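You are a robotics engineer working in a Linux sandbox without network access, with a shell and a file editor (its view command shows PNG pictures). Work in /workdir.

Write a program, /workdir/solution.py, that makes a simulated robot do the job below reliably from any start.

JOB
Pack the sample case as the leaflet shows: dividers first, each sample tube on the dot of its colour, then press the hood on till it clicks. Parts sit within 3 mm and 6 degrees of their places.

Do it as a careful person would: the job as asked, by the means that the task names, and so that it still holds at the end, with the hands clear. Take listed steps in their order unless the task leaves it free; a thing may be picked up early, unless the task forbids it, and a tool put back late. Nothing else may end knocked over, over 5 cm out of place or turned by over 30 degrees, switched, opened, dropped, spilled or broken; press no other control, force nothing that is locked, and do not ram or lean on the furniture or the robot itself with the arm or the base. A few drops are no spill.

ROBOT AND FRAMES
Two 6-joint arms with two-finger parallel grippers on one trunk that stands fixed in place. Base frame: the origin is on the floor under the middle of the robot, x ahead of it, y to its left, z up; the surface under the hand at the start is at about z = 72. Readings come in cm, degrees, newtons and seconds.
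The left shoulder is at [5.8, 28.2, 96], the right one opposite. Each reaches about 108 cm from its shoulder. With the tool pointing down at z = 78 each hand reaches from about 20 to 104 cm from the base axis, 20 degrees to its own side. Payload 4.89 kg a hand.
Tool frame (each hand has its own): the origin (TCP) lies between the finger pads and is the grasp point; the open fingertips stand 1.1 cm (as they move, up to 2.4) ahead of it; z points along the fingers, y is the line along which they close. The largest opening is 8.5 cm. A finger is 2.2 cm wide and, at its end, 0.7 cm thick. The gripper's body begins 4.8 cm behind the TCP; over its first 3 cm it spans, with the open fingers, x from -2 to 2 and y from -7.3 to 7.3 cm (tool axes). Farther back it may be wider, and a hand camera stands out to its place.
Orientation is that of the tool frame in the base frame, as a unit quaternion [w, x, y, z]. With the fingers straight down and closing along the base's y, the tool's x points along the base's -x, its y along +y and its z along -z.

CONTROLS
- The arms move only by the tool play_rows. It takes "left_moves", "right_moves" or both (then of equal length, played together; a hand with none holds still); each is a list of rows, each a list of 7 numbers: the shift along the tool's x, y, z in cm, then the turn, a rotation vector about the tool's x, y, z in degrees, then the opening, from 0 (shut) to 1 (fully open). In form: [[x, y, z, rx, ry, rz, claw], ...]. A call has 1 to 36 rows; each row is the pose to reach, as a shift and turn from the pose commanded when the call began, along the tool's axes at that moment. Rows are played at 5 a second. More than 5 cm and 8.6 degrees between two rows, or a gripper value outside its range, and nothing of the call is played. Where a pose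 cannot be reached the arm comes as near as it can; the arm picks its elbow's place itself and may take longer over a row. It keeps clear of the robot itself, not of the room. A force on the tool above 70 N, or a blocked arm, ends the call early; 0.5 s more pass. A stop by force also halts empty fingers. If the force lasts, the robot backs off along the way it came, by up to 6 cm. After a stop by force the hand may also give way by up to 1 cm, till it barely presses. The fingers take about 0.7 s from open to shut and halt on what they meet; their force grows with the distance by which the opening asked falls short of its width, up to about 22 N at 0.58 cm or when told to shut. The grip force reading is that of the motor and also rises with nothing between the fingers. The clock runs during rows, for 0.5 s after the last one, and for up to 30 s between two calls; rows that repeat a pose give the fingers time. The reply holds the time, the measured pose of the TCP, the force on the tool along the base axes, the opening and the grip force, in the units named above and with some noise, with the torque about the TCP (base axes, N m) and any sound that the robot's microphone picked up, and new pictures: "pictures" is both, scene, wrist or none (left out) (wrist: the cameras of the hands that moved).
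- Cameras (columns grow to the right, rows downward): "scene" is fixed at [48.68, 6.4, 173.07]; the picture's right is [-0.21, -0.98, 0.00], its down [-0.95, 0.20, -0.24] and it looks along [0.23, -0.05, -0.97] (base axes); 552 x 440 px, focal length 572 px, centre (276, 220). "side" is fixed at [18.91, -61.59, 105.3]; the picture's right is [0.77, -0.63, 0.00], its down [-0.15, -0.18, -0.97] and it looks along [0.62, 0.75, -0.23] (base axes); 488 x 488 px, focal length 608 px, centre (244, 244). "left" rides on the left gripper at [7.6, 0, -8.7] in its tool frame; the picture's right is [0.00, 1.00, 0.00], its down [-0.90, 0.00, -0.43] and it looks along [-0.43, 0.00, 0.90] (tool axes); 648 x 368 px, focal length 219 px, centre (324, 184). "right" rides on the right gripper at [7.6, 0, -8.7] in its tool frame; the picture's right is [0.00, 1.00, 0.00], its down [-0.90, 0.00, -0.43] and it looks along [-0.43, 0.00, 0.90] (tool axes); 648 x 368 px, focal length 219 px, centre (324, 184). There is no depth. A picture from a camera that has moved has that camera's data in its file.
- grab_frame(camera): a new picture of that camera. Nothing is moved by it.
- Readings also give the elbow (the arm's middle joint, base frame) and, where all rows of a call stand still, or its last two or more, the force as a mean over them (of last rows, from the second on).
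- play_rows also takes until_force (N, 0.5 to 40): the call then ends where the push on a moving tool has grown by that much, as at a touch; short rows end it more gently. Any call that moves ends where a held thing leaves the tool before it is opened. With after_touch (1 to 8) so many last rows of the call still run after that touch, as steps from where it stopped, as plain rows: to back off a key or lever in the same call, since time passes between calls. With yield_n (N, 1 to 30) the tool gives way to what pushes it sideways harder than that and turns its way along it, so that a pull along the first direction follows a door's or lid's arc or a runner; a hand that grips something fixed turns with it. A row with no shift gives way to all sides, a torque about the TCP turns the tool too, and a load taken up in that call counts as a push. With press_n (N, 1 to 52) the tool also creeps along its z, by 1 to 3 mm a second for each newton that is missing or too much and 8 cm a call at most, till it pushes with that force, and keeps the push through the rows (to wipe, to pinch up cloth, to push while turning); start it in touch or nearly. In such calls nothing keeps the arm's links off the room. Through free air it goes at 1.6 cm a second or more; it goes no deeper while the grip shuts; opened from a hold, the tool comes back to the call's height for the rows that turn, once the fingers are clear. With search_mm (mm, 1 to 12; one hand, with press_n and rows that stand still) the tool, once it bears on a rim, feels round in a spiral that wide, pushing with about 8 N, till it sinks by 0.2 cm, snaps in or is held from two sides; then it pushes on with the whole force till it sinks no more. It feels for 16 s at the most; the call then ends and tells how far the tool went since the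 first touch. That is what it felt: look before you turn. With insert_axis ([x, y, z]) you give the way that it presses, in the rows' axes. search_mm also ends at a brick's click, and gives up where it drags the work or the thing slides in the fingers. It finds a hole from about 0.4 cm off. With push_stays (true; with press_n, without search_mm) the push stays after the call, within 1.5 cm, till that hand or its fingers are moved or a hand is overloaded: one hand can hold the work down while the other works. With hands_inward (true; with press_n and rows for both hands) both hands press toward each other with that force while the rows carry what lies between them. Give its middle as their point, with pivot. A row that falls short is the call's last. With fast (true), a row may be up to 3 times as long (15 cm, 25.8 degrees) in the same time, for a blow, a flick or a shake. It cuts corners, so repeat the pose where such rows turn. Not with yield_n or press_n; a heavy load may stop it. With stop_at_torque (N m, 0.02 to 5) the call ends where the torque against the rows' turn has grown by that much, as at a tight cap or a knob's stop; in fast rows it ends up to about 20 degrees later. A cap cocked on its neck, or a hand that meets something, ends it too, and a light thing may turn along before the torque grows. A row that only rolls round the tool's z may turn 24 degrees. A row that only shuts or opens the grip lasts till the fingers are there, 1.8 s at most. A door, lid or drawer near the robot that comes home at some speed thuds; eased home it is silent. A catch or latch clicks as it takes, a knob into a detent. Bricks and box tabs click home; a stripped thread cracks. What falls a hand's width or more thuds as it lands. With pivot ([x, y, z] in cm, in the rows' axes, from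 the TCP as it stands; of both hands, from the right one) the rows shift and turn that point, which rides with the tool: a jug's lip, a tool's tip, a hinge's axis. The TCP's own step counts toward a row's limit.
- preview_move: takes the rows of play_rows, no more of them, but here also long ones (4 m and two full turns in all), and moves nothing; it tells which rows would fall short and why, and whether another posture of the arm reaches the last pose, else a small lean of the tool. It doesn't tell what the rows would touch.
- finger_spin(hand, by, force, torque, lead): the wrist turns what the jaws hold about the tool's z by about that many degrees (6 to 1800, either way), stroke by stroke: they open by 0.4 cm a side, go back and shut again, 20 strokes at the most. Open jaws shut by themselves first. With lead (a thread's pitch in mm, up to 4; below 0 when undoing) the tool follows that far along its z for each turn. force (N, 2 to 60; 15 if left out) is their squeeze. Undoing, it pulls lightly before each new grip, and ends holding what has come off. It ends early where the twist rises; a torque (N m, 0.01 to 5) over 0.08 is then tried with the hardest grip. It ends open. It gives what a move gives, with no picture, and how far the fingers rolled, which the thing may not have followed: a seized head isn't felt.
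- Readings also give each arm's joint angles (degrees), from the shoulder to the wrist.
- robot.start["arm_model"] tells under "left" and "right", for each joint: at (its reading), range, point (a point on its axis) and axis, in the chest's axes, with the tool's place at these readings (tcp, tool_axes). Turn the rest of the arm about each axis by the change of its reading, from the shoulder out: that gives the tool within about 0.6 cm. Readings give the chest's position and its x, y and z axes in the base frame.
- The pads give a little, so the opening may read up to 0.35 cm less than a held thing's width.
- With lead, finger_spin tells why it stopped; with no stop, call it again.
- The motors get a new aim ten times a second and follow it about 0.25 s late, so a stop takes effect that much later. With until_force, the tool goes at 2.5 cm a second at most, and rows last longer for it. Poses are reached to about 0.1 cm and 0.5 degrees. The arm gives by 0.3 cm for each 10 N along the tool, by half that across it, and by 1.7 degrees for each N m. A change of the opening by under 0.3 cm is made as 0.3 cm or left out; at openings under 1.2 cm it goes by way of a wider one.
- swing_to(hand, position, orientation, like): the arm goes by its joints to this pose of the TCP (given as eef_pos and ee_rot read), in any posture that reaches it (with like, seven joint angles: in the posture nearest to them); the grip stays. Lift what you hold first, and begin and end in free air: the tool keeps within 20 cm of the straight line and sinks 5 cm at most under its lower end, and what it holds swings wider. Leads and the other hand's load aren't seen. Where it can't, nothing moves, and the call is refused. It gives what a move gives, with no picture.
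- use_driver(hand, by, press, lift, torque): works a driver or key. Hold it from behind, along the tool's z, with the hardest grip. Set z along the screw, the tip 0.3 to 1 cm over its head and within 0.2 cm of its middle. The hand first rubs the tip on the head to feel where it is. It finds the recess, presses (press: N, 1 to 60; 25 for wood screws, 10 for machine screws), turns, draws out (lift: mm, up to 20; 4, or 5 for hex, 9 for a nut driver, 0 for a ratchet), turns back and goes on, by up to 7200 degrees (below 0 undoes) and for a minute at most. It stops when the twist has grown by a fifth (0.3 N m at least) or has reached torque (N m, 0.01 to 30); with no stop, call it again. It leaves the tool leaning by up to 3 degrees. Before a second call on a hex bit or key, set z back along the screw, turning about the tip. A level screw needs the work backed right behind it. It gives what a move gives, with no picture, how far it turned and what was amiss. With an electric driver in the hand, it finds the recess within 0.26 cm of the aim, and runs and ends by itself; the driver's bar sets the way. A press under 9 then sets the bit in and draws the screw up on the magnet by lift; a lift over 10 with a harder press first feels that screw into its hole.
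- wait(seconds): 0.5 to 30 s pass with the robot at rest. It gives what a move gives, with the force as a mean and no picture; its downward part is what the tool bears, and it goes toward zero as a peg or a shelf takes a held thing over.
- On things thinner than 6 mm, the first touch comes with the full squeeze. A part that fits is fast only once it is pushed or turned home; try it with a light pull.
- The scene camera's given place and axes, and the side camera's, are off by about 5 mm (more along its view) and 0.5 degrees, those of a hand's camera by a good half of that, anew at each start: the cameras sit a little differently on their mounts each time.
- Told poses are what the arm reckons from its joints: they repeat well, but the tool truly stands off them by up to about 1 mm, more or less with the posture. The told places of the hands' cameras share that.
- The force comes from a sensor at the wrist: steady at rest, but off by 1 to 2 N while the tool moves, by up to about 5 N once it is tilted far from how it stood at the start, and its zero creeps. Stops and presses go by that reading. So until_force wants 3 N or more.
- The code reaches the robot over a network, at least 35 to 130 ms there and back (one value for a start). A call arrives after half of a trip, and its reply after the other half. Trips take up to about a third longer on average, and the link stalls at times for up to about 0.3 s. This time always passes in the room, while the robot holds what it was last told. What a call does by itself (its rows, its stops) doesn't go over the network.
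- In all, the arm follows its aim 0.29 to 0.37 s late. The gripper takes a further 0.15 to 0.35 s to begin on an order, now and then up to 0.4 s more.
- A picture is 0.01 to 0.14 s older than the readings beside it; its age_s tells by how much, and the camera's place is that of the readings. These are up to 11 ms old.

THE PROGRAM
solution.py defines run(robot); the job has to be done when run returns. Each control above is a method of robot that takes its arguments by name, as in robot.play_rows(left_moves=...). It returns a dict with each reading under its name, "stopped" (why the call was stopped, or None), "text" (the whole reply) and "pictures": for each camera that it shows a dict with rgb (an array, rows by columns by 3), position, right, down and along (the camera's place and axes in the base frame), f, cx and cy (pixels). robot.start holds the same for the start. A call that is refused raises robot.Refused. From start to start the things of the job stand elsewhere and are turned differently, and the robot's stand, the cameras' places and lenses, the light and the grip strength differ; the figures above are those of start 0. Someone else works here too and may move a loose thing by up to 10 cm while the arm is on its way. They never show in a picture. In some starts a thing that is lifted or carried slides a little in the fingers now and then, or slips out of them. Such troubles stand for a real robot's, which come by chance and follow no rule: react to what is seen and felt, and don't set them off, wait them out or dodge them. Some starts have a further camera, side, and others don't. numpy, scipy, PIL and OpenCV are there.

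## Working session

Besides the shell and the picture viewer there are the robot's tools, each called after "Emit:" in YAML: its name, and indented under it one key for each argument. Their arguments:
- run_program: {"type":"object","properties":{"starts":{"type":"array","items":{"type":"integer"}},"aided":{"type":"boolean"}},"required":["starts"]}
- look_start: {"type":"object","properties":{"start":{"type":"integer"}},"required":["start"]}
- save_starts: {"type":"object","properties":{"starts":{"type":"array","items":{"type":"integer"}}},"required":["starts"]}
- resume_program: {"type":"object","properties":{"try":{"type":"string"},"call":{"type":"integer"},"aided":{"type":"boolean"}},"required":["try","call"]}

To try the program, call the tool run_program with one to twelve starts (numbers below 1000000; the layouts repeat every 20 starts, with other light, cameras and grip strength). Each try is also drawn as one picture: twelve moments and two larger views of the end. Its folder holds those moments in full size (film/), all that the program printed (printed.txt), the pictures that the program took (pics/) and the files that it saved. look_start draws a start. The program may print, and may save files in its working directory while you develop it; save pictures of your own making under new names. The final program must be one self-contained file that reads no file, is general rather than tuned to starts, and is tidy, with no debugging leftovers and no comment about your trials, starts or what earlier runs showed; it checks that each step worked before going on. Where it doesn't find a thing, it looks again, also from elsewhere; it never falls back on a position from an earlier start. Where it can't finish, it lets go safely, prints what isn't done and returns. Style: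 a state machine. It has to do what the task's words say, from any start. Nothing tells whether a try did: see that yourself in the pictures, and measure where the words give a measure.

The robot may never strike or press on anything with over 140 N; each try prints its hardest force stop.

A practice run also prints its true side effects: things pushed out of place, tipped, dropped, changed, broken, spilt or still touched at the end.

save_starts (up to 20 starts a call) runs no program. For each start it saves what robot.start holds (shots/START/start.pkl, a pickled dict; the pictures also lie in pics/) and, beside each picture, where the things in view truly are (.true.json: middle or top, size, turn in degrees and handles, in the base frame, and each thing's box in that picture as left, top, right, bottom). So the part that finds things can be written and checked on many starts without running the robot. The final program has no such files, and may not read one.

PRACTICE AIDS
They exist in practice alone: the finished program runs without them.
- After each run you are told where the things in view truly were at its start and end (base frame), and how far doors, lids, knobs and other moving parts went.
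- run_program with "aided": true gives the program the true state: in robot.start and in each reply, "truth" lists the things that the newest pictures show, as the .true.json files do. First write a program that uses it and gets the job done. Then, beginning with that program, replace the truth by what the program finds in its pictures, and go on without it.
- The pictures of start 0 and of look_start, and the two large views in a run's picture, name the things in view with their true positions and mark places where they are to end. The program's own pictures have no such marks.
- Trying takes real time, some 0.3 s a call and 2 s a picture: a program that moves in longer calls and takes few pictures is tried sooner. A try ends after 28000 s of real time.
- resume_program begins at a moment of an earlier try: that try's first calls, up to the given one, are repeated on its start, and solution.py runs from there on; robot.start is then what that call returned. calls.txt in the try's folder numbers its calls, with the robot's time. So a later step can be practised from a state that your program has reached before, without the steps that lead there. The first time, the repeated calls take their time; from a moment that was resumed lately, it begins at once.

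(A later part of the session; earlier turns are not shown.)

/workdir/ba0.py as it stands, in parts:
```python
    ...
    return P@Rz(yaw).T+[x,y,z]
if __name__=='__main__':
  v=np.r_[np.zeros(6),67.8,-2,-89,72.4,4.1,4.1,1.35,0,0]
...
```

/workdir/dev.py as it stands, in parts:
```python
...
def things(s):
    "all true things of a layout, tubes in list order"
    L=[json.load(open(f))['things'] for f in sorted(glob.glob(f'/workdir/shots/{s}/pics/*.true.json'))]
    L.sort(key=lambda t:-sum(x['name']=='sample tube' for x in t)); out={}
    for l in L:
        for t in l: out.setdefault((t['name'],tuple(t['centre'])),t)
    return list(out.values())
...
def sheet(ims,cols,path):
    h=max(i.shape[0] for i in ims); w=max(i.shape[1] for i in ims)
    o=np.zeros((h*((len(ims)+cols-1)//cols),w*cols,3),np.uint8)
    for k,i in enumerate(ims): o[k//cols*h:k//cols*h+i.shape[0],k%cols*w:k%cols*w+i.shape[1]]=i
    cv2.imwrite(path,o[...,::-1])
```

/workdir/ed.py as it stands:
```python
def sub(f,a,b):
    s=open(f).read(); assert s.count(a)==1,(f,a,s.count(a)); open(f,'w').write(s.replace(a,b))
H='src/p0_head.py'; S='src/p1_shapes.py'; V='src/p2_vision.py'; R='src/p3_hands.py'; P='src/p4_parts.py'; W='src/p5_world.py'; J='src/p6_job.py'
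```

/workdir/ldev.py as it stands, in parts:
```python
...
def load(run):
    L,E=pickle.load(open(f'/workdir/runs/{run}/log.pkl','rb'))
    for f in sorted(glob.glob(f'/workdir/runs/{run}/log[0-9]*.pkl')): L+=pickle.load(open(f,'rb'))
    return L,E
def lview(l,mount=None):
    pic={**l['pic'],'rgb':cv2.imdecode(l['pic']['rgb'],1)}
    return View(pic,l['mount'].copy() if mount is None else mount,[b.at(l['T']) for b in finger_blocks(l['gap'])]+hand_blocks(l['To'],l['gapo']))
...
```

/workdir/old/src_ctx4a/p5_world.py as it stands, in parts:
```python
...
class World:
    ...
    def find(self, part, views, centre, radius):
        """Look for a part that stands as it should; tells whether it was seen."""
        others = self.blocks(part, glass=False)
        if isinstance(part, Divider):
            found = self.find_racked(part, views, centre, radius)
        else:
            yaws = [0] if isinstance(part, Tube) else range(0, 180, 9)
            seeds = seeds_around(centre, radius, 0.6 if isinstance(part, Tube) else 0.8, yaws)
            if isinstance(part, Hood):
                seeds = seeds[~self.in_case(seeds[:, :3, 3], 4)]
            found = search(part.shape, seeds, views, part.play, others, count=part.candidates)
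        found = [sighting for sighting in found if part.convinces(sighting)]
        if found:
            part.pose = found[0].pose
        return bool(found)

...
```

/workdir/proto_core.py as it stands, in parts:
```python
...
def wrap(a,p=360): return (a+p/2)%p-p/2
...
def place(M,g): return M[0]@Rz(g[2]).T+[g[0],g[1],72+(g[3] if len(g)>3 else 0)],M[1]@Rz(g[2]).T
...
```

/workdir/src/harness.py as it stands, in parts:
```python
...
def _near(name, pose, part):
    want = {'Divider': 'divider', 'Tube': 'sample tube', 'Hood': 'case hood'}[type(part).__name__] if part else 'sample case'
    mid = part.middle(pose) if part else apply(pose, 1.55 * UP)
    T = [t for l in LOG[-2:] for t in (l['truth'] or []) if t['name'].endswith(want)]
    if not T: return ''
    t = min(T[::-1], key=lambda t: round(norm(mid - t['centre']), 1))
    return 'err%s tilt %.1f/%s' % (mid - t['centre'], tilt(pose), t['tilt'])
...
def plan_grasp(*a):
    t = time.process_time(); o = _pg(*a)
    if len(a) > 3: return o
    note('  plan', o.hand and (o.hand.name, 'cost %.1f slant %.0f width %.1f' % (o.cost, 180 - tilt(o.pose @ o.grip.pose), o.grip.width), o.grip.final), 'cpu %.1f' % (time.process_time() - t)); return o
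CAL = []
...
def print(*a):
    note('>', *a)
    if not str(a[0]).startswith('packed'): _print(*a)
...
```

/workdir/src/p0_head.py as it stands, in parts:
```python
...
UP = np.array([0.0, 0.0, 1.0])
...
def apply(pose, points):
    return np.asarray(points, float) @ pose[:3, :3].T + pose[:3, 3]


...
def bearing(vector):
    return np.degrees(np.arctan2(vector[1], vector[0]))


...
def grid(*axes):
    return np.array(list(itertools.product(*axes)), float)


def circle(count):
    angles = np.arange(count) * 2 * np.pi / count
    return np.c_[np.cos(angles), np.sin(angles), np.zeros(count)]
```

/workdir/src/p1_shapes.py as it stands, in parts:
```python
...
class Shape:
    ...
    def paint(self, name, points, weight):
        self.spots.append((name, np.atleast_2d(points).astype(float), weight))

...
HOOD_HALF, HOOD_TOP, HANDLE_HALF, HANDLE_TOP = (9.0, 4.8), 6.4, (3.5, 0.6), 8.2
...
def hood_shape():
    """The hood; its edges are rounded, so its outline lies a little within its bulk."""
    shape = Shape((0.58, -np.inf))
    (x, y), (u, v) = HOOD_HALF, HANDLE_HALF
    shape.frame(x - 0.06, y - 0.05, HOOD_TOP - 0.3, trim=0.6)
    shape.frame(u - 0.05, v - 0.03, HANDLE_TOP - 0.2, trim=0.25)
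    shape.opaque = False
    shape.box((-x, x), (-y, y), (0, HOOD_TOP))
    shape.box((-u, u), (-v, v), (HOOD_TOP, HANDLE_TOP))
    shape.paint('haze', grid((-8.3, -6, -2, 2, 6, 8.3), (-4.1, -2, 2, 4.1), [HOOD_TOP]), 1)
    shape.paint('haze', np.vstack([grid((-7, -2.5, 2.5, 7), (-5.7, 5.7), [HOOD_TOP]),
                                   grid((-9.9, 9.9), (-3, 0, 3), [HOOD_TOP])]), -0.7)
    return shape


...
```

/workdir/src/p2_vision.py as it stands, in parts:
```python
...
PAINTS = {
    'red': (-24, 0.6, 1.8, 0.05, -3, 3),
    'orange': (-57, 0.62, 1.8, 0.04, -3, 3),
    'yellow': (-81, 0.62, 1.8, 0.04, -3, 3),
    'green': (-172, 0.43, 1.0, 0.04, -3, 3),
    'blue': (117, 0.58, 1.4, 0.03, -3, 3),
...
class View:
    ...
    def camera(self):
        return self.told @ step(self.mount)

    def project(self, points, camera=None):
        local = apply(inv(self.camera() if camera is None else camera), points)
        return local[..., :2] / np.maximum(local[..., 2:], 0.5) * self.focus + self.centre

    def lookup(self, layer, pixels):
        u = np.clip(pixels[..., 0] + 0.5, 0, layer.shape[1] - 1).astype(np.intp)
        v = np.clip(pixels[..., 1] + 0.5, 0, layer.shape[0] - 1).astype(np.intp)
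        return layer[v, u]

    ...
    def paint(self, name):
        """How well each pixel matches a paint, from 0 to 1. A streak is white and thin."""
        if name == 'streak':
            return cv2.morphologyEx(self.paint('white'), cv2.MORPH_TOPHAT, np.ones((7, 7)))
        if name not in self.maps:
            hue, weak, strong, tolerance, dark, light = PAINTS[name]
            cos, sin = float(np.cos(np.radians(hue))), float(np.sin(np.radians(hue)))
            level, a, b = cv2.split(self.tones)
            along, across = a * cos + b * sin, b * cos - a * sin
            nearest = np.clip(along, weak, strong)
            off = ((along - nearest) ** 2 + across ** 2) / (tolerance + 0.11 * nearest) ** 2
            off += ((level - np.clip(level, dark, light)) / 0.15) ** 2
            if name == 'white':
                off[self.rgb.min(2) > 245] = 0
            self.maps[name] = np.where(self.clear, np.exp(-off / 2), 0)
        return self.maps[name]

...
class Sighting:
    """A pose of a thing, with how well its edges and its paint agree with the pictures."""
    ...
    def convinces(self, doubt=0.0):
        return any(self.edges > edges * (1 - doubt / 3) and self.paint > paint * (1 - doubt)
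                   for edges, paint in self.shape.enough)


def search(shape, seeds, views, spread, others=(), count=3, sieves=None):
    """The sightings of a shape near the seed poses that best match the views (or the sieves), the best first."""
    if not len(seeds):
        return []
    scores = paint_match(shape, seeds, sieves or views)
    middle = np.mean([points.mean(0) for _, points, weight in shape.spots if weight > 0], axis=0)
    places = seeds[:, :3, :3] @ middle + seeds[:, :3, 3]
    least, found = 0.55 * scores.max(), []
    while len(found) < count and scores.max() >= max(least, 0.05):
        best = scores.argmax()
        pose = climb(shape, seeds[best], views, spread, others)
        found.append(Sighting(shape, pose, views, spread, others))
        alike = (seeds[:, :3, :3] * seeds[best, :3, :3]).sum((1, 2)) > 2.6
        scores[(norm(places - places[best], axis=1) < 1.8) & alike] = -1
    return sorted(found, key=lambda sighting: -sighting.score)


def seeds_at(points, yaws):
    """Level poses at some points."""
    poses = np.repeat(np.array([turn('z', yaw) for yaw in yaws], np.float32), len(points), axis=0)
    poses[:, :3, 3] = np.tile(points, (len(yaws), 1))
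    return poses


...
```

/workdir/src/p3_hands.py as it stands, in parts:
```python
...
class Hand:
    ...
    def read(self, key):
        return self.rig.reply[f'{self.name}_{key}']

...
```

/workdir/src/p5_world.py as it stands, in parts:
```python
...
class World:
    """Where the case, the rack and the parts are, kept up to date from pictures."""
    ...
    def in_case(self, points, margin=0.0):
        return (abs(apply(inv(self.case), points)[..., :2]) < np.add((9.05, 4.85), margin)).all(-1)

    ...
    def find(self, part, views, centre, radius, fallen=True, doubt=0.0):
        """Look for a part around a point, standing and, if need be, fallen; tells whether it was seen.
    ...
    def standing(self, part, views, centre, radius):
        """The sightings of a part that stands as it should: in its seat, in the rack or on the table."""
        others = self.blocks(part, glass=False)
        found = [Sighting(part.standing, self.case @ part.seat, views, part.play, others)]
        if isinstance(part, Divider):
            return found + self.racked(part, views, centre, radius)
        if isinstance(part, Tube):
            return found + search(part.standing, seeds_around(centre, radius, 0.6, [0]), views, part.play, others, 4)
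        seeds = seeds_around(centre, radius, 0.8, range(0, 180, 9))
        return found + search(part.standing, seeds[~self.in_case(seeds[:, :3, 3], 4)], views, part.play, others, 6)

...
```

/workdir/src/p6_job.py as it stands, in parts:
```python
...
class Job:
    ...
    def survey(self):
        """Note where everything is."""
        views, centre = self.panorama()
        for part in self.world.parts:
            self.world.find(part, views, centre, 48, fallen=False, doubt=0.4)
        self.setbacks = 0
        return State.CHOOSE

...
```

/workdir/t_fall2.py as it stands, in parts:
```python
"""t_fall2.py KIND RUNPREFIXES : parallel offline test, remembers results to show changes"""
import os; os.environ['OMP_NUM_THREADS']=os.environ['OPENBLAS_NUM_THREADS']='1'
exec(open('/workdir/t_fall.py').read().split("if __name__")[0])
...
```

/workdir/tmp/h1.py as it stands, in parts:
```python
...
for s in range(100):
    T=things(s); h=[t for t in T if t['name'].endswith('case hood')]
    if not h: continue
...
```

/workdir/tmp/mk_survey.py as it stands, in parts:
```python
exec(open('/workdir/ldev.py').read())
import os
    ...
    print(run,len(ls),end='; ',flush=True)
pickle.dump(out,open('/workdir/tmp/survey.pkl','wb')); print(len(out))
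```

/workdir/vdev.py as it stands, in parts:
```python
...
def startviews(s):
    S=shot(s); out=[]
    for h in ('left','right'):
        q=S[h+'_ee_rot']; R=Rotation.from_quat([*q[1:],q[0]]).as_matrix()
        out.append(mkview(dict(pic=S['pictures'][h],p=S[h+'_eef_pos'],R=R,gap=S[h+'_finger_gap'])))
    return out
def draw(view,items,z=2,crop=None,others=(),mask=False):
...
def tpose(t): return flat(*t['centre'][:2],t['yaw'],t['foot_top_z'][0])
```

```bash
cd /workdir && cat > t_hood.py <<'EOF'
"""t_hood.py [variant.py] : standing hood search over survey views and saved starts"""
import os; os.environ['OMP_NUM_THREADS']=os.environ['OPENBLAS_NUM_THREADS']='1'
exec(open('/workdir/ldev.py').read())
cv2.setNumThreads(1)
from multiprocessing import Pool
for a in sys.argv[1:]:
    if a.endswith('.py'): exec(open(a).read())
SV=pickle.load(open('/workdir/tmp/survey.pkl','rb'))
L,_=load('037_start156'); SV['156']=L[:4]; SV['156p']=L[4:10]; del L
def case(k):
    if isinstance(k,str):
        V=[lview(l) for l in SV[k]]; T=[t for l in SV[k] for t in l['truth']]
    else: V=startviews(k); T=things(k)
    g=lambda n:[tpose(t) for t in T if t['name'].endswith(n)]
    return V,g('case hood'),g('sample case')
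def one(k):
    V,h,c=case(k)
    if not h or not c: return
    h,c=h[0],c[0]
    top=apply(h,grid(np.linspace(-8,8,12),(-4,-3,-2,2,3,4),[HOOD_TOP]))
    if max(v.lookup(v.clear,v.project(top)).mean() for v in V)<.8: return
    w=World(); w.case=c; centre=np.mean([place(v.camera()) for v in V],0)+(12,0,0); t0=time.process_time()
    found=w.standing(w.hood,V,centre,48)[1:]
    err=lambda p:max(norm(place(p)-place(h)),abs(wrap(bearing(p[:,0])-bearing(h[:,0]),180))/8)
    ok=w.find(w.hood,V,centre,48,fallen=False,doubt=.4) if 0 else None
    found=sorted([s for s in found if s.convinces(.4)],key=lambda s:-(s.score+.6*s.edges))
    good=bool(found) and err(found[0].pose)<1.5
    tr=Sighting(w.hood.standing,h,V,w.hood.play); wrong=[s for s in found if err(s.pose)>=1.5]
    margin=(tr.score+.6*tr.edges)-(wrong[0].score+.6*wrong[0].edges) if wrong else 1
    if not good: print(k,'true %.2f+%.2f'%(tr.edges,tr.paint),' '.join('%.0f:%.2f+%.2f'%(err(s.pose),s.edges,s.paint) for s in found[:3]),flush=True)
    return isinstance(k,str),good,tr.paint,margin,time.process_time()-t0
if __name__=='__main__':
    with Pool(2) as p: R=np.array([r for r in p.map(one,list(SV)+list(range(100)),1) if r],float)
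    for f in (1,0): r=R[R[:,0]==f]; print('survey' if f else 'starts',int(r[:,1].sum()),'of',len(r),'paint',np.percentile(r[:,2],[0,10,50]),'margin',np.percentile(r[:,3],[0,10,50]),'cpu %.1f'%r[:,4].mean())
EOF
time python t_hood.py
```

```text
2 true 0.72+0.27 
156 true 0.85+-0.06 
156p true 0.74+-0.07 
8 true 0.78+0.25 
12 true 0.81+0.12 
18 true 0.84+0.13 3:0.54+0.30
36 true 0.49+0.11 
62 true 0.83+0.03 59:0.52+0.12
70 true 0.60+0.16 
92 true 0.77+0.07 
96 true 0.63+0.45 3:0.61+0.51 1:0.57+0.53 0:0.57+0.50
survey 14 of 17 paint [-0.07  0.14  0.57] margin [0.51 0.56 1.  ] cpu 1.4
starts 42 of 50 paint [0.03 0.13 0.38] margin [-0.16  0.36  1.  ] cpu 0.9
real	0m35.898s
user	1m8.709s
sys	0m1.014s
```

```bash
cd /workdir && python - <<'EOF'
exec(open('ed.py').read())
sub(V,"(tolerance + 0.11 * nearest)","(tolerance + 0.11 * abs(nearest))")
EOF
cat > tmp/vA.py <<'EOF'
PAINTS['haze']=(135,-.12,.12,.03,.05,1.0)
EOF
cat > tmp/vB.py <<'EOF'
PAINTS['haze']=(135,-.12,.12,.03,.05,1.0)
_h=hood_shape
def hood_shape():
    s=_h()
    s.paint('mat', np.vstack([grid((-7, -2.5, 2.5, 7), (-5.9, 5.9), [0]), grid((-10.1, 10.1), (-3, 0, 3), [0])]), 0.3)
    s.paint('mat', grid((-8.3, -6, -2, 2, 6, 8.3), (-4.1, -2, 2, 4.1), [HOOD_TOP]), -0.5)
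    return s
EOF
for v in A B; do echo $v; python t_hood.py tmp/v$v.py; done
```

```text
A
2 true 0.72+0.34 
10 true 0.86+0.37 29:0.59+0.41 27:0.54+0.45
12 true 0.81+0.29 
15 true 0.60+0.44 39:0.52+0.39
20 true 0.78+0.34 
28 true 0.84+0.36 
32 true 0.87+0.43 22:0.52+0.40
36 true 0.49+0.51 
50 true 0.76+0.46 
52 true 0.62+0.29 31:0.53+0.39
55 true 0.75+0.33 
56 true 0.84+0.39 41:0.54+0.51
57 true 0.77+0.33 11:0.51+0.37
58 true 0.82+0.38 
70 true 0.60+0.36 
72 true 0.93+0.46 22:0.57+0.46 43:0.51+0.41
73 true 0.49+0.27 16:0.50+0.51
92 true 0.77+0.30 22:0.54+0.43 22:0.54+0.41
94 true 0.69+0.39 53:0.53+0.46
95 true 0.79+0.32 
survey 16 of 17 paint [0.34 0.45 0.57] margin [1. 1. 1.] cpu 1.4
starts 31 of 50 paint [0.27 0.32 0.45] margin [-0.27  0.19  1.  ] cpu 0.8
B
2 true 0.72+0.34 
10 true 0.86+0.36 
12 true 0.81+0.29 
20 true 0.78+0.35 
36 true 0.49+0.46 
37 true 0.59+0.42 42:0.52+0.57 0:0.59+0.42
50 true 0.76+0.42 39:0.62+0.37
52 true 0.62+0.30 
55 true 0.75+0.33 40:0.50+0.44
56 true 0.84+0.37 41:0.55+0.42
57 true 0.77+0.28 41:0.57+0.36 38:0.54+0.27
73 true 0.49+0.22 
88 true 0.48+0.29 48:0.51+0.49 1:0.51+0.39
94 true 0.69+0.38 53:0.55+0.40 40:0.51+0.42
95 true 0.79+0.29 
survey 16 of 17 paint [0.34 0.43 0.53] margin [0.55 0.89 1.  ] cpu 2.4
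starts 36 of 50 paint [0.22 0.3  0.41] margin [-0.25  0.19  0.72] cpu 1.2
```

```bash
cd /workdir && cat > tmp/h2.py <<'EOF'
import sys
ks=[a for a in sys.argv[1:] if not a.endswith('.py')]
__name__='x'; exec(open('/workdir/t_hood.py').read())
ims=[]
for k in ks:
    k=k[1:] if k[0]=='s' else int(k)
    V,h,c=case(k); h,c=h[0],c[0]
    w=World(); w.case=c; centre=np.mean([place(v.camera()) for v in V],0)+(12,0,0)
    found=w.standing(w.hood,V,centre,48)[1:]
    print(k,place(h),[(tuple(place(s.pose)[:2].round()),'%.2f+%.2f'%(s.edges,s.paint)) for s in found])
    for v in V[-2:]: ims.append(draw(v,[(s.shape,s.pose) for s in found],1))
sheet(ims,2,'tmp/a.png')
EOF
python tmp/h2.py tmp/vA.py 10 12 50 s2 | sed 's/np.float64//g'
```

```text
10 [80.8 10.1 72. ] [(((102.0), (-10.0)), '0.58+0.45'), (((100.0), (-9.0)), '0.54+0.47'), (((92.0), (51.0)), '0.49+0.37'), (((91.0), (-0.0)), '0.37+0.43'), (((92.0), (54.0)), '0.39+0.39'), (((91.0), (52.0)), '0.33+0.44')]
12 [81.4  3.8 72. ] [(((90.0), (45.0)), '0.44+0.49'), (((90.0), (42.0)), '0.39+0.49'), (((93.0), (22.0)), '0.45+0.39'), (((93.0), (41.0)), '0.32+0.45'), (((90.0), (38.0)), '0.44+0.29'), (((88.0), (40.0)), '0.29+0.44')]
50 [80.8 10.1 72. ] [(((91.0), (51.0)), '0.45+0.54'), (((91.0), (51.0)), '0.45+0.53'), (((91.0), (53.0)), '0.40+0.51'), (((91.0), (58.0)), '0.40+0.48'), (((85.0), (6.0)), '0.30+0.40'), (((82.0), (7.0)), '0.26+0.43')]
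2 [63.2 -0.6 73.6] [(((91.0), (34.0)), '0.39+0.46'), (((102.0), (-17.0)), '0.40+0.35'), (((97.0), (-13.0)), '0.31+0.44'), (((96.0), (15.0)), '0.34+0.41'), (((98.0), (-1.0)), '0.27+0.44'), (((91.0), (33.0)), '0.26+0.40')]
```

View /workdir/tmp/a.png

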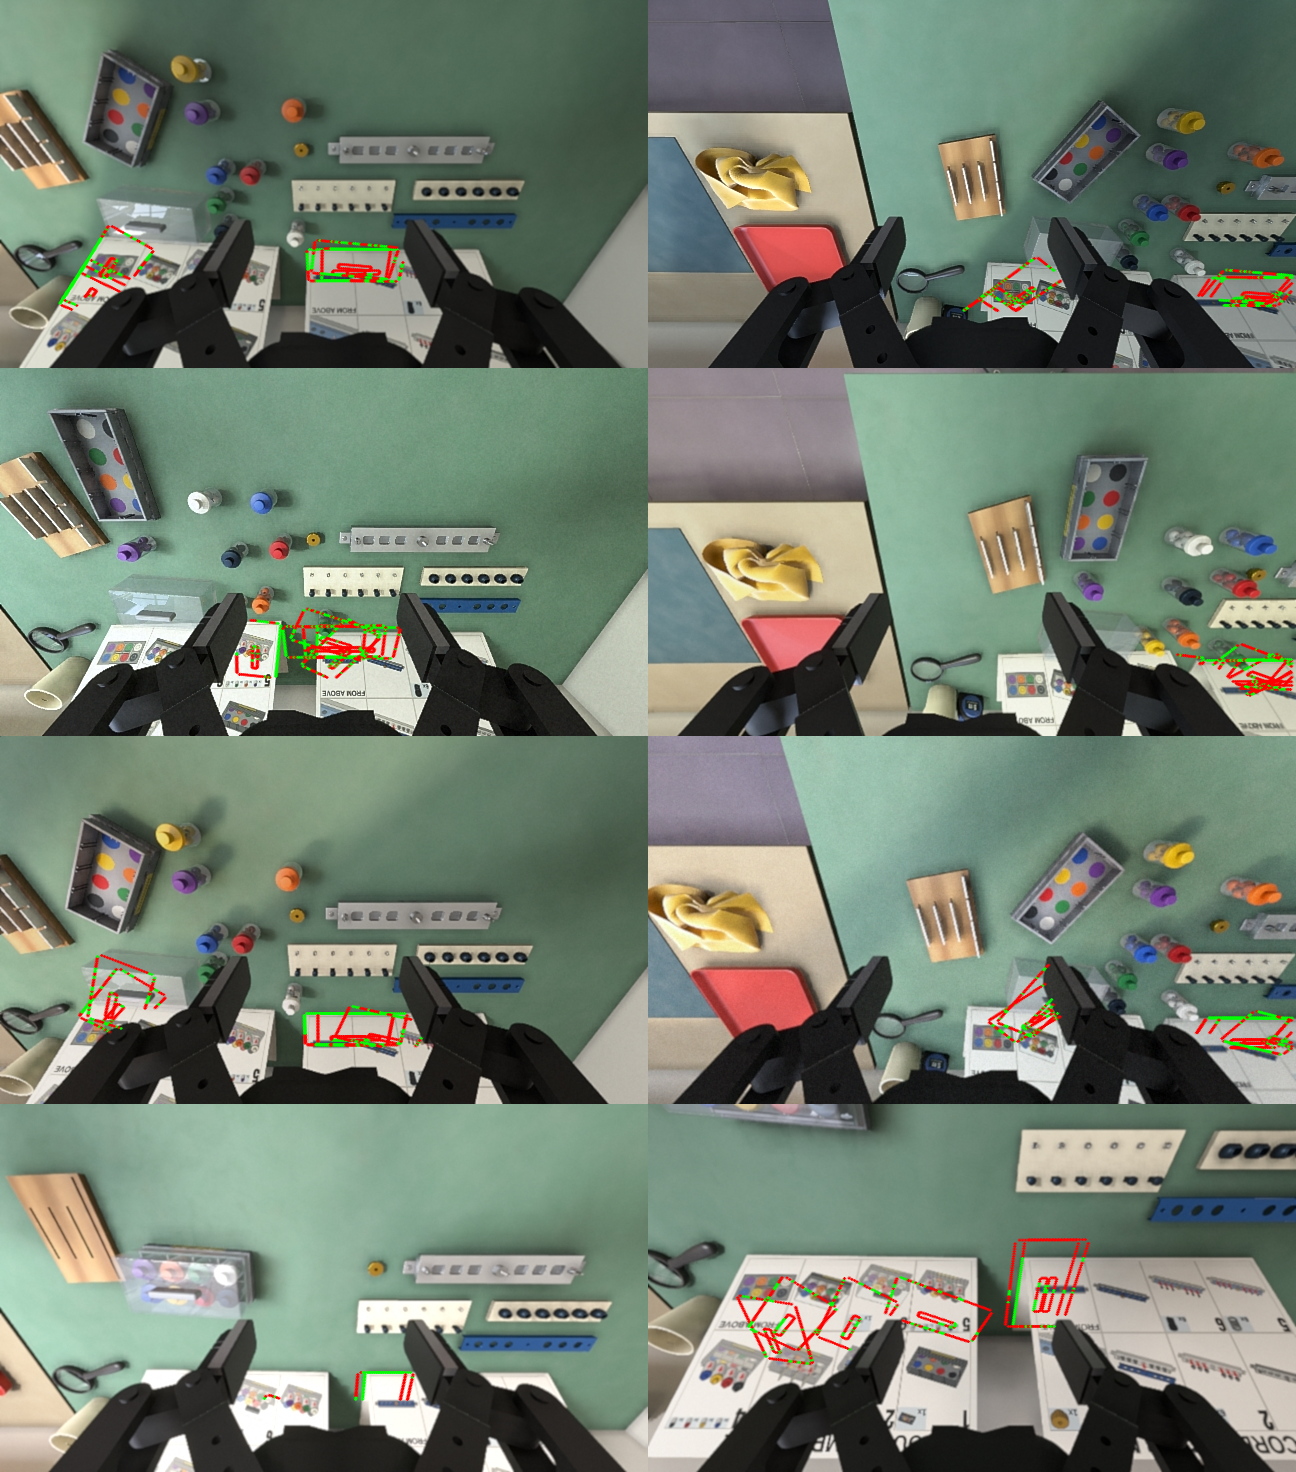

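```bash
cd /workdir && sed -i "s/del L$/del L,SV['2']/" t_hood.py && cat > tmp/vC.py <<'EOF'
PAINTS['haze']=(135,float(os.environ.get('LO',-.12)),.12,.03,.05,1.0)
_h=hood_shape
MW=float(os.environ.get('MW',1)); CNT=int(os.environ.get('CNT',6)); AP=float(os.environ.get('AP',1.8)); HW=float(os.environ.get('HW',-.7))
def hood_shape():
    s=_h()
    s.spots[1]=(*s.spots[1][:2],HW)
    s.paint('mat', np.vstack([grid((-9,-6, -2, 2, 6,9), (-5.9, 5.9), [0]), grid((-10.1, 10.1), (-4, 0, 4), [0])]), MW)
    s.paint('mat', grid((-8.3, -6, -2, 2, 6, 8.3), (-4.1, -2, 2, 4.1), [HOOD_TOP]), -MW)
    return s
import inspect
src=open('/workdir/src/p2_vision.py').read(); src=src[src.index('def search('):src.index('def seeds_at')]
exec(src.replace('< 1.8','< AP').replace('len(found) < count','len(found) < CNT'))
EOF
for e in "MW=1 CNT=6 AP=1.8" "MW=0.6 CNT=12 AP=4" "MW=1 CNT=12 AP=4"; do echo $e; env $e python t_hood.py tmp/vC.py; done
```

```text
MW=1 CNT=6 AP=1.8
1 true 0.52+0.41 
10 true 0.86+0.41 
12 true 0.81+0.35 49:0.56+0.38
13 true 0.71+0.41 42:0.52+0.43 38:0.51+0.37
36 true 0.49+0.39 
37 true 0.59+0.35 43:0.50+0.47
54 true 0.82+0.39 57:0.62+0.40 53:0.59+0.38 39:0.52+0.38
55 true 0.75+0.36 39:0.54+0.44
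57 true 0.77+0.32 41:0.55+0.38 38:0.51+0.36
62 true 0.83+0.40 47:0.56+0.41
73 true 0.49+0.27 
87 true 0.86+0.46 
94 true 0.69+0.41 57:0.60+0.41 39:0.59+0.38 60:0.57+0.33
survey 16 of 16 paint [0.41 0.45 0.53] margin [0.5  0.72 1.  ] cpu 2.8
starts 37 of 50 paint [0.27 0.35 0.41] margin [-0.01  0.16  0.64] cpu 1.3
MW=0.6 CNT=12 AP=4
1 true 0.52+0.40 
12 true 0.81+0.34 54:0.53+0.36 49:0.54+0.33
36 true 0.49+0.42 
55 true 0.75+0.35 58:0.62+0.31 39:0.53+0.43 39:0.50+0.46
73 true 0.49+0.27 41:0.54+0.36 16:0.51+0.39
survey 16 of 16 paint [0.42 0.45 0.55] margin [0.54 0.66 1.  ] cpu 3.4
starts 45 of 50 paint [0.27 0.34 0.42] margin [-0.17  0.04  0.44] cpu 2.0
MW=1 CNT=12 AP=4
1 true 0.52+0.41 
12 true 0.81+0.35 6:0.64+0.24 49:0.53+0.35 12:0.56+0.30
36 true 0.49+0.39 
37 true 0.59+0.35 40:0.61+0.37 1:0.58+0.35
55 true 0.75+0.36 39:0.54+0.44 39:0.51+0.44 58:0.57+0.31
57 true 0.77+0.32 38:0.51+0.46 41:0.56+0.37 23:0.52+0.34
73 true 0.49+0.27 41:0.57+0.36 49:0.51+0.38
survey 16 of 16 paint [0.41 0.45 0.53] margin [0.54 0.54 1.  ] cpu 3.5
starts 43 of 50 paint [0.27 0.35 0.41] margin [-0.23  0.    0.5 ] cpu 1.9
```

```bash
cd /workdir && cat > tmp/vD.py <<'EOF'
_h=hood_shape
MW=float(os.environ.get('MW',1)); CNT=int(os.environ.get('CNT',12)); AP=float(os.environ.get('AP',4)); WW=float(os.environ.get('WW',.7))
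def hood_shape():
    s=_h()
    for n,p,w in list(s.spots): s.paint('white',p,w*WW)
    s.paint('mat', np.vstack([grid((-9,-6, -2, 2, 6,9), (-5.9, 5.9), [0]), grid((-10.1, 10.1), (-4, 0, 4), [0])]), MW)
    s.paint('mat', grid((-8.3, -6, -2, 2, 6, 8.3), (-4.1, -2, 2, 4.1), [HOOD_TOP]), -MW*float(os.environ.get('NW',1)))
    return s
src=open('/workdir/src/p2_vision.py').read(); src=src[src.index('def search('):src.index('def seeds_at')]
exec(src.replace('< 1.8','< AP').replace('len(found) < count','len(found) < CNT'))
EOF
for e in "MW=1 WW=1" "MW=1 WW=1 NW=0.001" "MW=0.7 WW=0.6"; do echo $e; env $e python t_hood.py tmp/vD.py; done
```

```text
MW=1 WW=1
12 true 0.81+0.19 49:0.53+0.29 54:0.52+0.29 11:0.54+0.17
13 true 0.71+0.24 23:0.65+0.23 39:0.58+0.32 39:0.57+0.32
36 true 0.49+0.29 
37 true 0.59+0.24 40:0.61+0.28 0:0.60+0.24 39:0.51+0.29
51 true 0.85+0.35 39:0.64+0.21 5:0.56+0.24 11:0.56+0.21
52 true 0.62+0.23 43:0.59+0.16 2:0.52+0.28
55 true 0.75+0.25 58:0.63+0.23 35:0.56+0.26 39:0.53+0.29
57 true 0.77+0.24 41:0.60+0.30
73 true 0.49+0.20 41:0.54+0.22
survey 16 of 16 paint [0.27 0.36 0.41] margin [0.65 0.74 1.  ] cpu 4.6
starts 41 of 50 paint [0.19 0.24 0.32] margin [-0.1   0.1   0.45] cpu 2.2
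MW=1 WW=1 NW=0.001
10 true 0.86+0.34 
12 true 0.81+0.22 49:0.53+0.35 54:0.53+0.35
13 true 0.71+0.27 39:0.58+0.35 55:0.57+0.30 42:0.52+0.36
15 true 0.60+0.33 57:0.64+0.31 42:0.56+0.32 39:0.51+0.36
18 true 0.84+0.33 
20 true 0.78+0.31 
36 true 0.49+0.31 
37 true 0.59+0.25 
47 true 0.67+0.29 
52 true 0.62+0.26 
55 true 0.75+0.26 58:0.61+0.30 43:0.52+0.33 54:0.51+0.28
56 true 0.84+0.36 41:0.54+0.33
57 true 0.77+0.27 38:0.51+0.39
58 true 0.82+0.29 60:0.53+0.38 52:0.52+0.40
62 true 0.83+0.31 47:0.57+0.42 52:0.56+0.29
67 true 0.86+0.30 49:0.52+0.37 59:0.55+0.22
73 true 0.49+0.28 
87 true 0.86+0.35 
94 true 0.69+0.33 57:0.61+0.36 52:0.51+0.35
95 true 0.79+0.24 
survey 16 of 16 paint [0.28 0.37 0.43] margin [0.42 0.51 0.87] cpu 3.6
starts 30 of 50 paint [0.22 0.27 0.34] margin [-0.04  0.13  0.64] cpu 2.2
MW=0.7 WW=0.6
36 true 0.49+0.26 64:0.53+0.14
57 true 0.77+0.24 41:0.57+0.26
survey 16 of 16 paint [0.21 0.34 0.44] margin [0.42 0.63 1.  ] cpu 3.4
starts 48 of 50 paint [0.19 0.24 0.33] margin [-0.06  0.09  0.42] cpu 2.2
```

```bash
cd /workdir && cp -r src old/src_ctx9a && (PER=3 python t_fall2.py hood 009 010 011 012 013 021 022 023 024 025 026 027 028 029 03 2>&1 | tail -12) && python - <<'EOF'
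exec(open('ed.py').read())
sub(V,"(tolerance + 0.11 * abs(nearest))","(tolerance + 0.11 * nearest)")
sub(S,'''    """The hood; its edges are rounded, so its outline lies a little within its bulk."""''','''    """The hood. Its rounded edges lie a little within its bulk; it looks bluish or whitish, by the light."""''')
sub(S,'''    shape.paint('haze', grid((-8.3, -6, -2, 2, 6, 8.3), (-4.1, -2, 2, 4.1), [HOOD_TOP]), 1)
    shape.paint('haze', np.vstack([grid((-7, -2.5, 2.5, 7), (-5.7, 5.7), [HOOD_TOP]),
                                   grid((-9.9, 9.9), (-3, 0, 3), [HOOD_TOP])]), -0.7)
''','''    top = grid((-8.3, -6, -2, 2, 6, 8.3), (-4.1, -2, 2, 4.1), [HOOD_TOP])
    around = np.vstack([grid((-7, -2.5, 2.5, 7), (-5.7, 5.7), [0]), grid((-9.9, 9.9), (-3, 0, 3), [0])])
    for name, weight in (('haze', 1), ('white', 0.6)):
        shape.paint(name, top, weight)
        shape.paint(name, around + HOOD_TOP * UP, -0.7 * weight)
    shape.paint('mat', around, 0.7)
    shape.paint('mat', top, -0.7)
''')
sub(V,"def search(shape, seeds, views, spread, others=(), count=3, sieves=None):","def search(shape, seeds, views, spread, others=(), count=3, sieves=None, apart=1.8):")
sub(V,"axis=1) < 1.8) & alike]","axis=1) < apart) & alike]")
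sub(W,"""        return found + search(part.standing, seeds[~self.in_case(seeds[:, :3, 3], 4)], views, part.play, others, 6)""","""        seeds = seeds[~self.in_case(seeds[:, :3, 3], 4)]
        return found + search(part.standing, seeds, views, part.play, others, 12, apart=4)""")
EOF
python t_hood.py;  PER=3 python t_fall2.py hood 009 010 011 012 013 021 022 023 024 025 026 027 028 029 03 2>&1 | tail -12
```

```text
The above exception was the direct cause of the following exception:

Traceback (most recent call last):
  File "/workdir/t_fall2.py", line 38, in <module>
    with Pool(2) as p: R=sum(p.map(one,runs,1),[])
                             ~~~~~^^^^^^^^^^^^
ValueError: not enough values to unpack (expected 4, got 3)
12 true 0.81+0.17 49:0.56+0.25
13 true 0.71+0.26 39:0.58+0.28 25:0.54+0.24
20 true 0.78+0.31 
36 true 0.49+0.28 
52 true 0.62+0.23 
55 true 0.75+0.24 43:0.53+0.29 39:0.54+0.24 39:0.54+0.24
56 true 0.84+0.32 
57 true 0.77+0.21 41:0.57+0.29 38:0.51+0.35 23:0.54+0.25
71 true 0.94+0.32 3:0.66+0.28 11:0.67+0.20 20:0.61+0.18
survey 16 of 16 paint [0.19 0.33 0.43] margin [0.42 0.54 1.  ] cpu 3.4
starts 41 of 50 paint [0.17 0.23 0.31] margin [-0.08  0.01  0.46] cpu 2.1
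The above exception was the direct cause of the following exception:

Traceback (most recent call last):
  File "/workdir/t_fall2.py", line 38, in <module>
    with Pool(2) as p: R=sum(p.map(one,runs,1),[])
                             ~~~~~^^^^^^^^^^^^
ValueError: not enough values to unpack (expected 4, got 3)
```

```bash
cd /workdir && python - <<'EOF'
exec(open('ed.py').read())
sub(S,'''    around = np.vstack([grid((-7, -2.5, 2.5, 7), (-5.7, 5.7), [0]), grid((-9.9, 9.9), (-3, 0, 3), [0])])
    for name, weight in (('haze', 1), ('white', 0.6)):
        shape.paint(name, top, weight)
        shape.paint(name, around + HOOD_TOP * UP, -0.7 * weight)
    shape.paint('mat', around, 0.7)
    shape.paint('mat', top, -0.7)
''','''    beside = np.vstack([grid((-7, -2.5, 2.5, 7), (-5.7, 5.7), [HOOD_TOP]), grid((-9.9, 9.9), (-3, 0, 3), [HOOD_TOP])])
    for name, weight in (('haze', 1), ('white', 0.5)):
        shape.paint(name, top, weight)
        shape.paint(name, beside, -0.7 * weight)
    shape.paint('mat', top, -0.7)
    shape.paint('mat', np.vstack([grid((-9, -6, -2, 2, 6, 9), (-5.9, 5.9), [0]), grid((-10.1, 10.1), (-4, 0, 4), [0])]), 0.6)
''')
EOF
python t_hood.py;  PER=3 python t_fall2.py hood 021 022 023 024 025 026 027 028 029 03 2>&1 | tail -12; grep -l "hood" runs/0[0-3]*/printed.txt | tr '\n' ' '
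```

```text
12 true 0.81+0.18 49:0.53+0.24
36 true 0.49+0.24 
52 true 0.62+0.24 43:0.58+0.13
survey 16 of 16 paint [0.19 0.33 0.45] margin [0.41 0.81 1.  ] cpu 3.5
starts 47 of 50 paint [0.18 0.24 0.33] margin [-0.01  0.12  0.5 ] cpu 2.1
numpy/_core/fromnumeric.py:3860: RuntimeWarning: Mean of empty slice.
  return _methods._mean(a, axis=axis, dtype=dtype,
numpy/_core/_methods.py:144: RuntimeWarning: invalid value encountered in scalar divide
  ret = ret.dtype.type(ret / rcount)
0 of 0 {} cpu/find nan
runs/002_start0/printed.txt runs/003_start0/printed.txt runs/005_start2/printed.txt runs/005_start3/printed.txt runs/005_start7/printed.txt runs/008_start2/printed.txt runs/009_start2/printed.txt runs/010_start2/printed.txt runs/011_start2/printed.txt runs/012_start2/printed.txt runs/013_start2/printed.txt runs/016_start17/printed.txt runs/017_start110/printed.txt runs/017_start111/printed.txt runs/017_start112/printed.txt runs/018_start113/printed.txt runs/018_start114/printed.txt runs/018_start116/printed.txt runs/020_start117/printed.txt runs/020_start118/printed.txt runs/020_start119/printed.txt runs/021_start132/printed.txt runs/021_start136/printed.txt runs/021_start138/printed.txt runs/023_start125/printed.txt runs/024_start141/printed.txt runs/024_start143/printed.txt runs/024_start144/printed.txt runs/024_start145/printed.txt runs/025_start144/printed.txt runs/026_start144/printed.txt runs/027_start144/printed.txt runs/028_start144/printed.txt runs/034_start146/printed.txt runs/034_start147/printed.txt runs/034_start148/printed.txt runs/034_start149/printed.txt runs/035_start151/printed.txt runs/035_start156/printed.txt runs/035_start159/printed.txt 
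```

```bash
cd /workdir && cat t_nom.py | head -40; python t_nom.py hood 021 023 024 037 2>&1 | tail -8; cat > tmp/p159.py <<'EOF'
exec(open('/workdir/ldev.py').read())
L,E=load('036_start159'); print(len(L),[l['state'] for l in L][:20])
ims=[]
for i in range(6):
    v=lview(L[i]); im=v.rgb.copy(); p=v.project(np.array([51,55,73.8])); cv2.circle(im,tuple(p.astype(int).tolist()),25,(255,0,0),1); ims.append(im); print(place(v.camera()))
sheet(ims,2,'tmp/a.png')
EOF
python tmp/p159.py
```

```text
"""t_nom.py RUNPREFIXES: rescore the logged standing sightings; prints the weakest per kind"""
import os; os.environ['OMP_NUM_THREADS']=os.environ['OPENBLAS_NUM_THREADS']='1'
exec(open('/workdir/ldev.py').read())
from multiprocessing import Pool
def one(run):
    out=[]
    if not os.path.exists(f'/workdir/runs/{run}/log.pkl'): return out
    L,E=load(run); S=pickle.load(open(f'/workdir/runs/{run}/snap.pkl','rb'))
    for k,ix,pose,x in E:
        if k not in('find','refine') or pose is None or L[ix[0]]['state'] not in('locate','pick','check','inspect') or KIND not in x: continue
        s=S[max(c for c in S if c<L[ix[0]]['call'])]; w=World(); w.case,w.rack=s['case'],s['rack']
        if not isinstance(s['parts'],dict): continue
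        for p in w.parts:
            if p.name in s['parts']: p.pose,p.packed,p.inspected,lo=s['parts'][p.name]; p.shape=p.loose if lo else p.standing
        part=[p for p in w.parts if p.name==x][0]
        g=Sighting(part.standing,pose,[lview(L[i]) for i in ix],part.play,w.blocks(part,glass=False))
        out.append((type(part).__name__,L[ix[0]]['state'],round(float(g.edges),2),round(float(g.paint),2),f'{run[:3]}/{run[-3:]}:{ix[0]}'))
    return out
KIND=sys.argv[1]
runs=[d.split('/')[-1] for a in sys.argv[2:] for d in sorted(glob.glob(f'/workdir/runs/{a}*'))]
with Pool(2) as p: R=sum(p.map(one,runs,1),[])
for key in sorted({r[:2] for r in R}):
    X=[r for r in R if r[:2]==key]
    print(*key,len(X),'edges',' '.join('%.2f+%.2f(%s)'%r[2:] for r in sorted(X,key=lambda r:r[2])[:3]),'| paint',' '.join('%.2f+%.2f(%s)'%r[2:] for r in sorted(X,key=lambda r:r[3])[:2]))
18 ['', '', '', '', '', '', '', '', '', '', '', '', '', '', '', '', '', '']
[ 36.17 -20.12 105.29]
[ 52.2  -20.08 105.35]
[ 68.66 -20.03 103.83]
[ 36.52  32.11 104.5 ]
[ 52.52  32.15 104.52]
[ 69.11  32.07 103.04]
```

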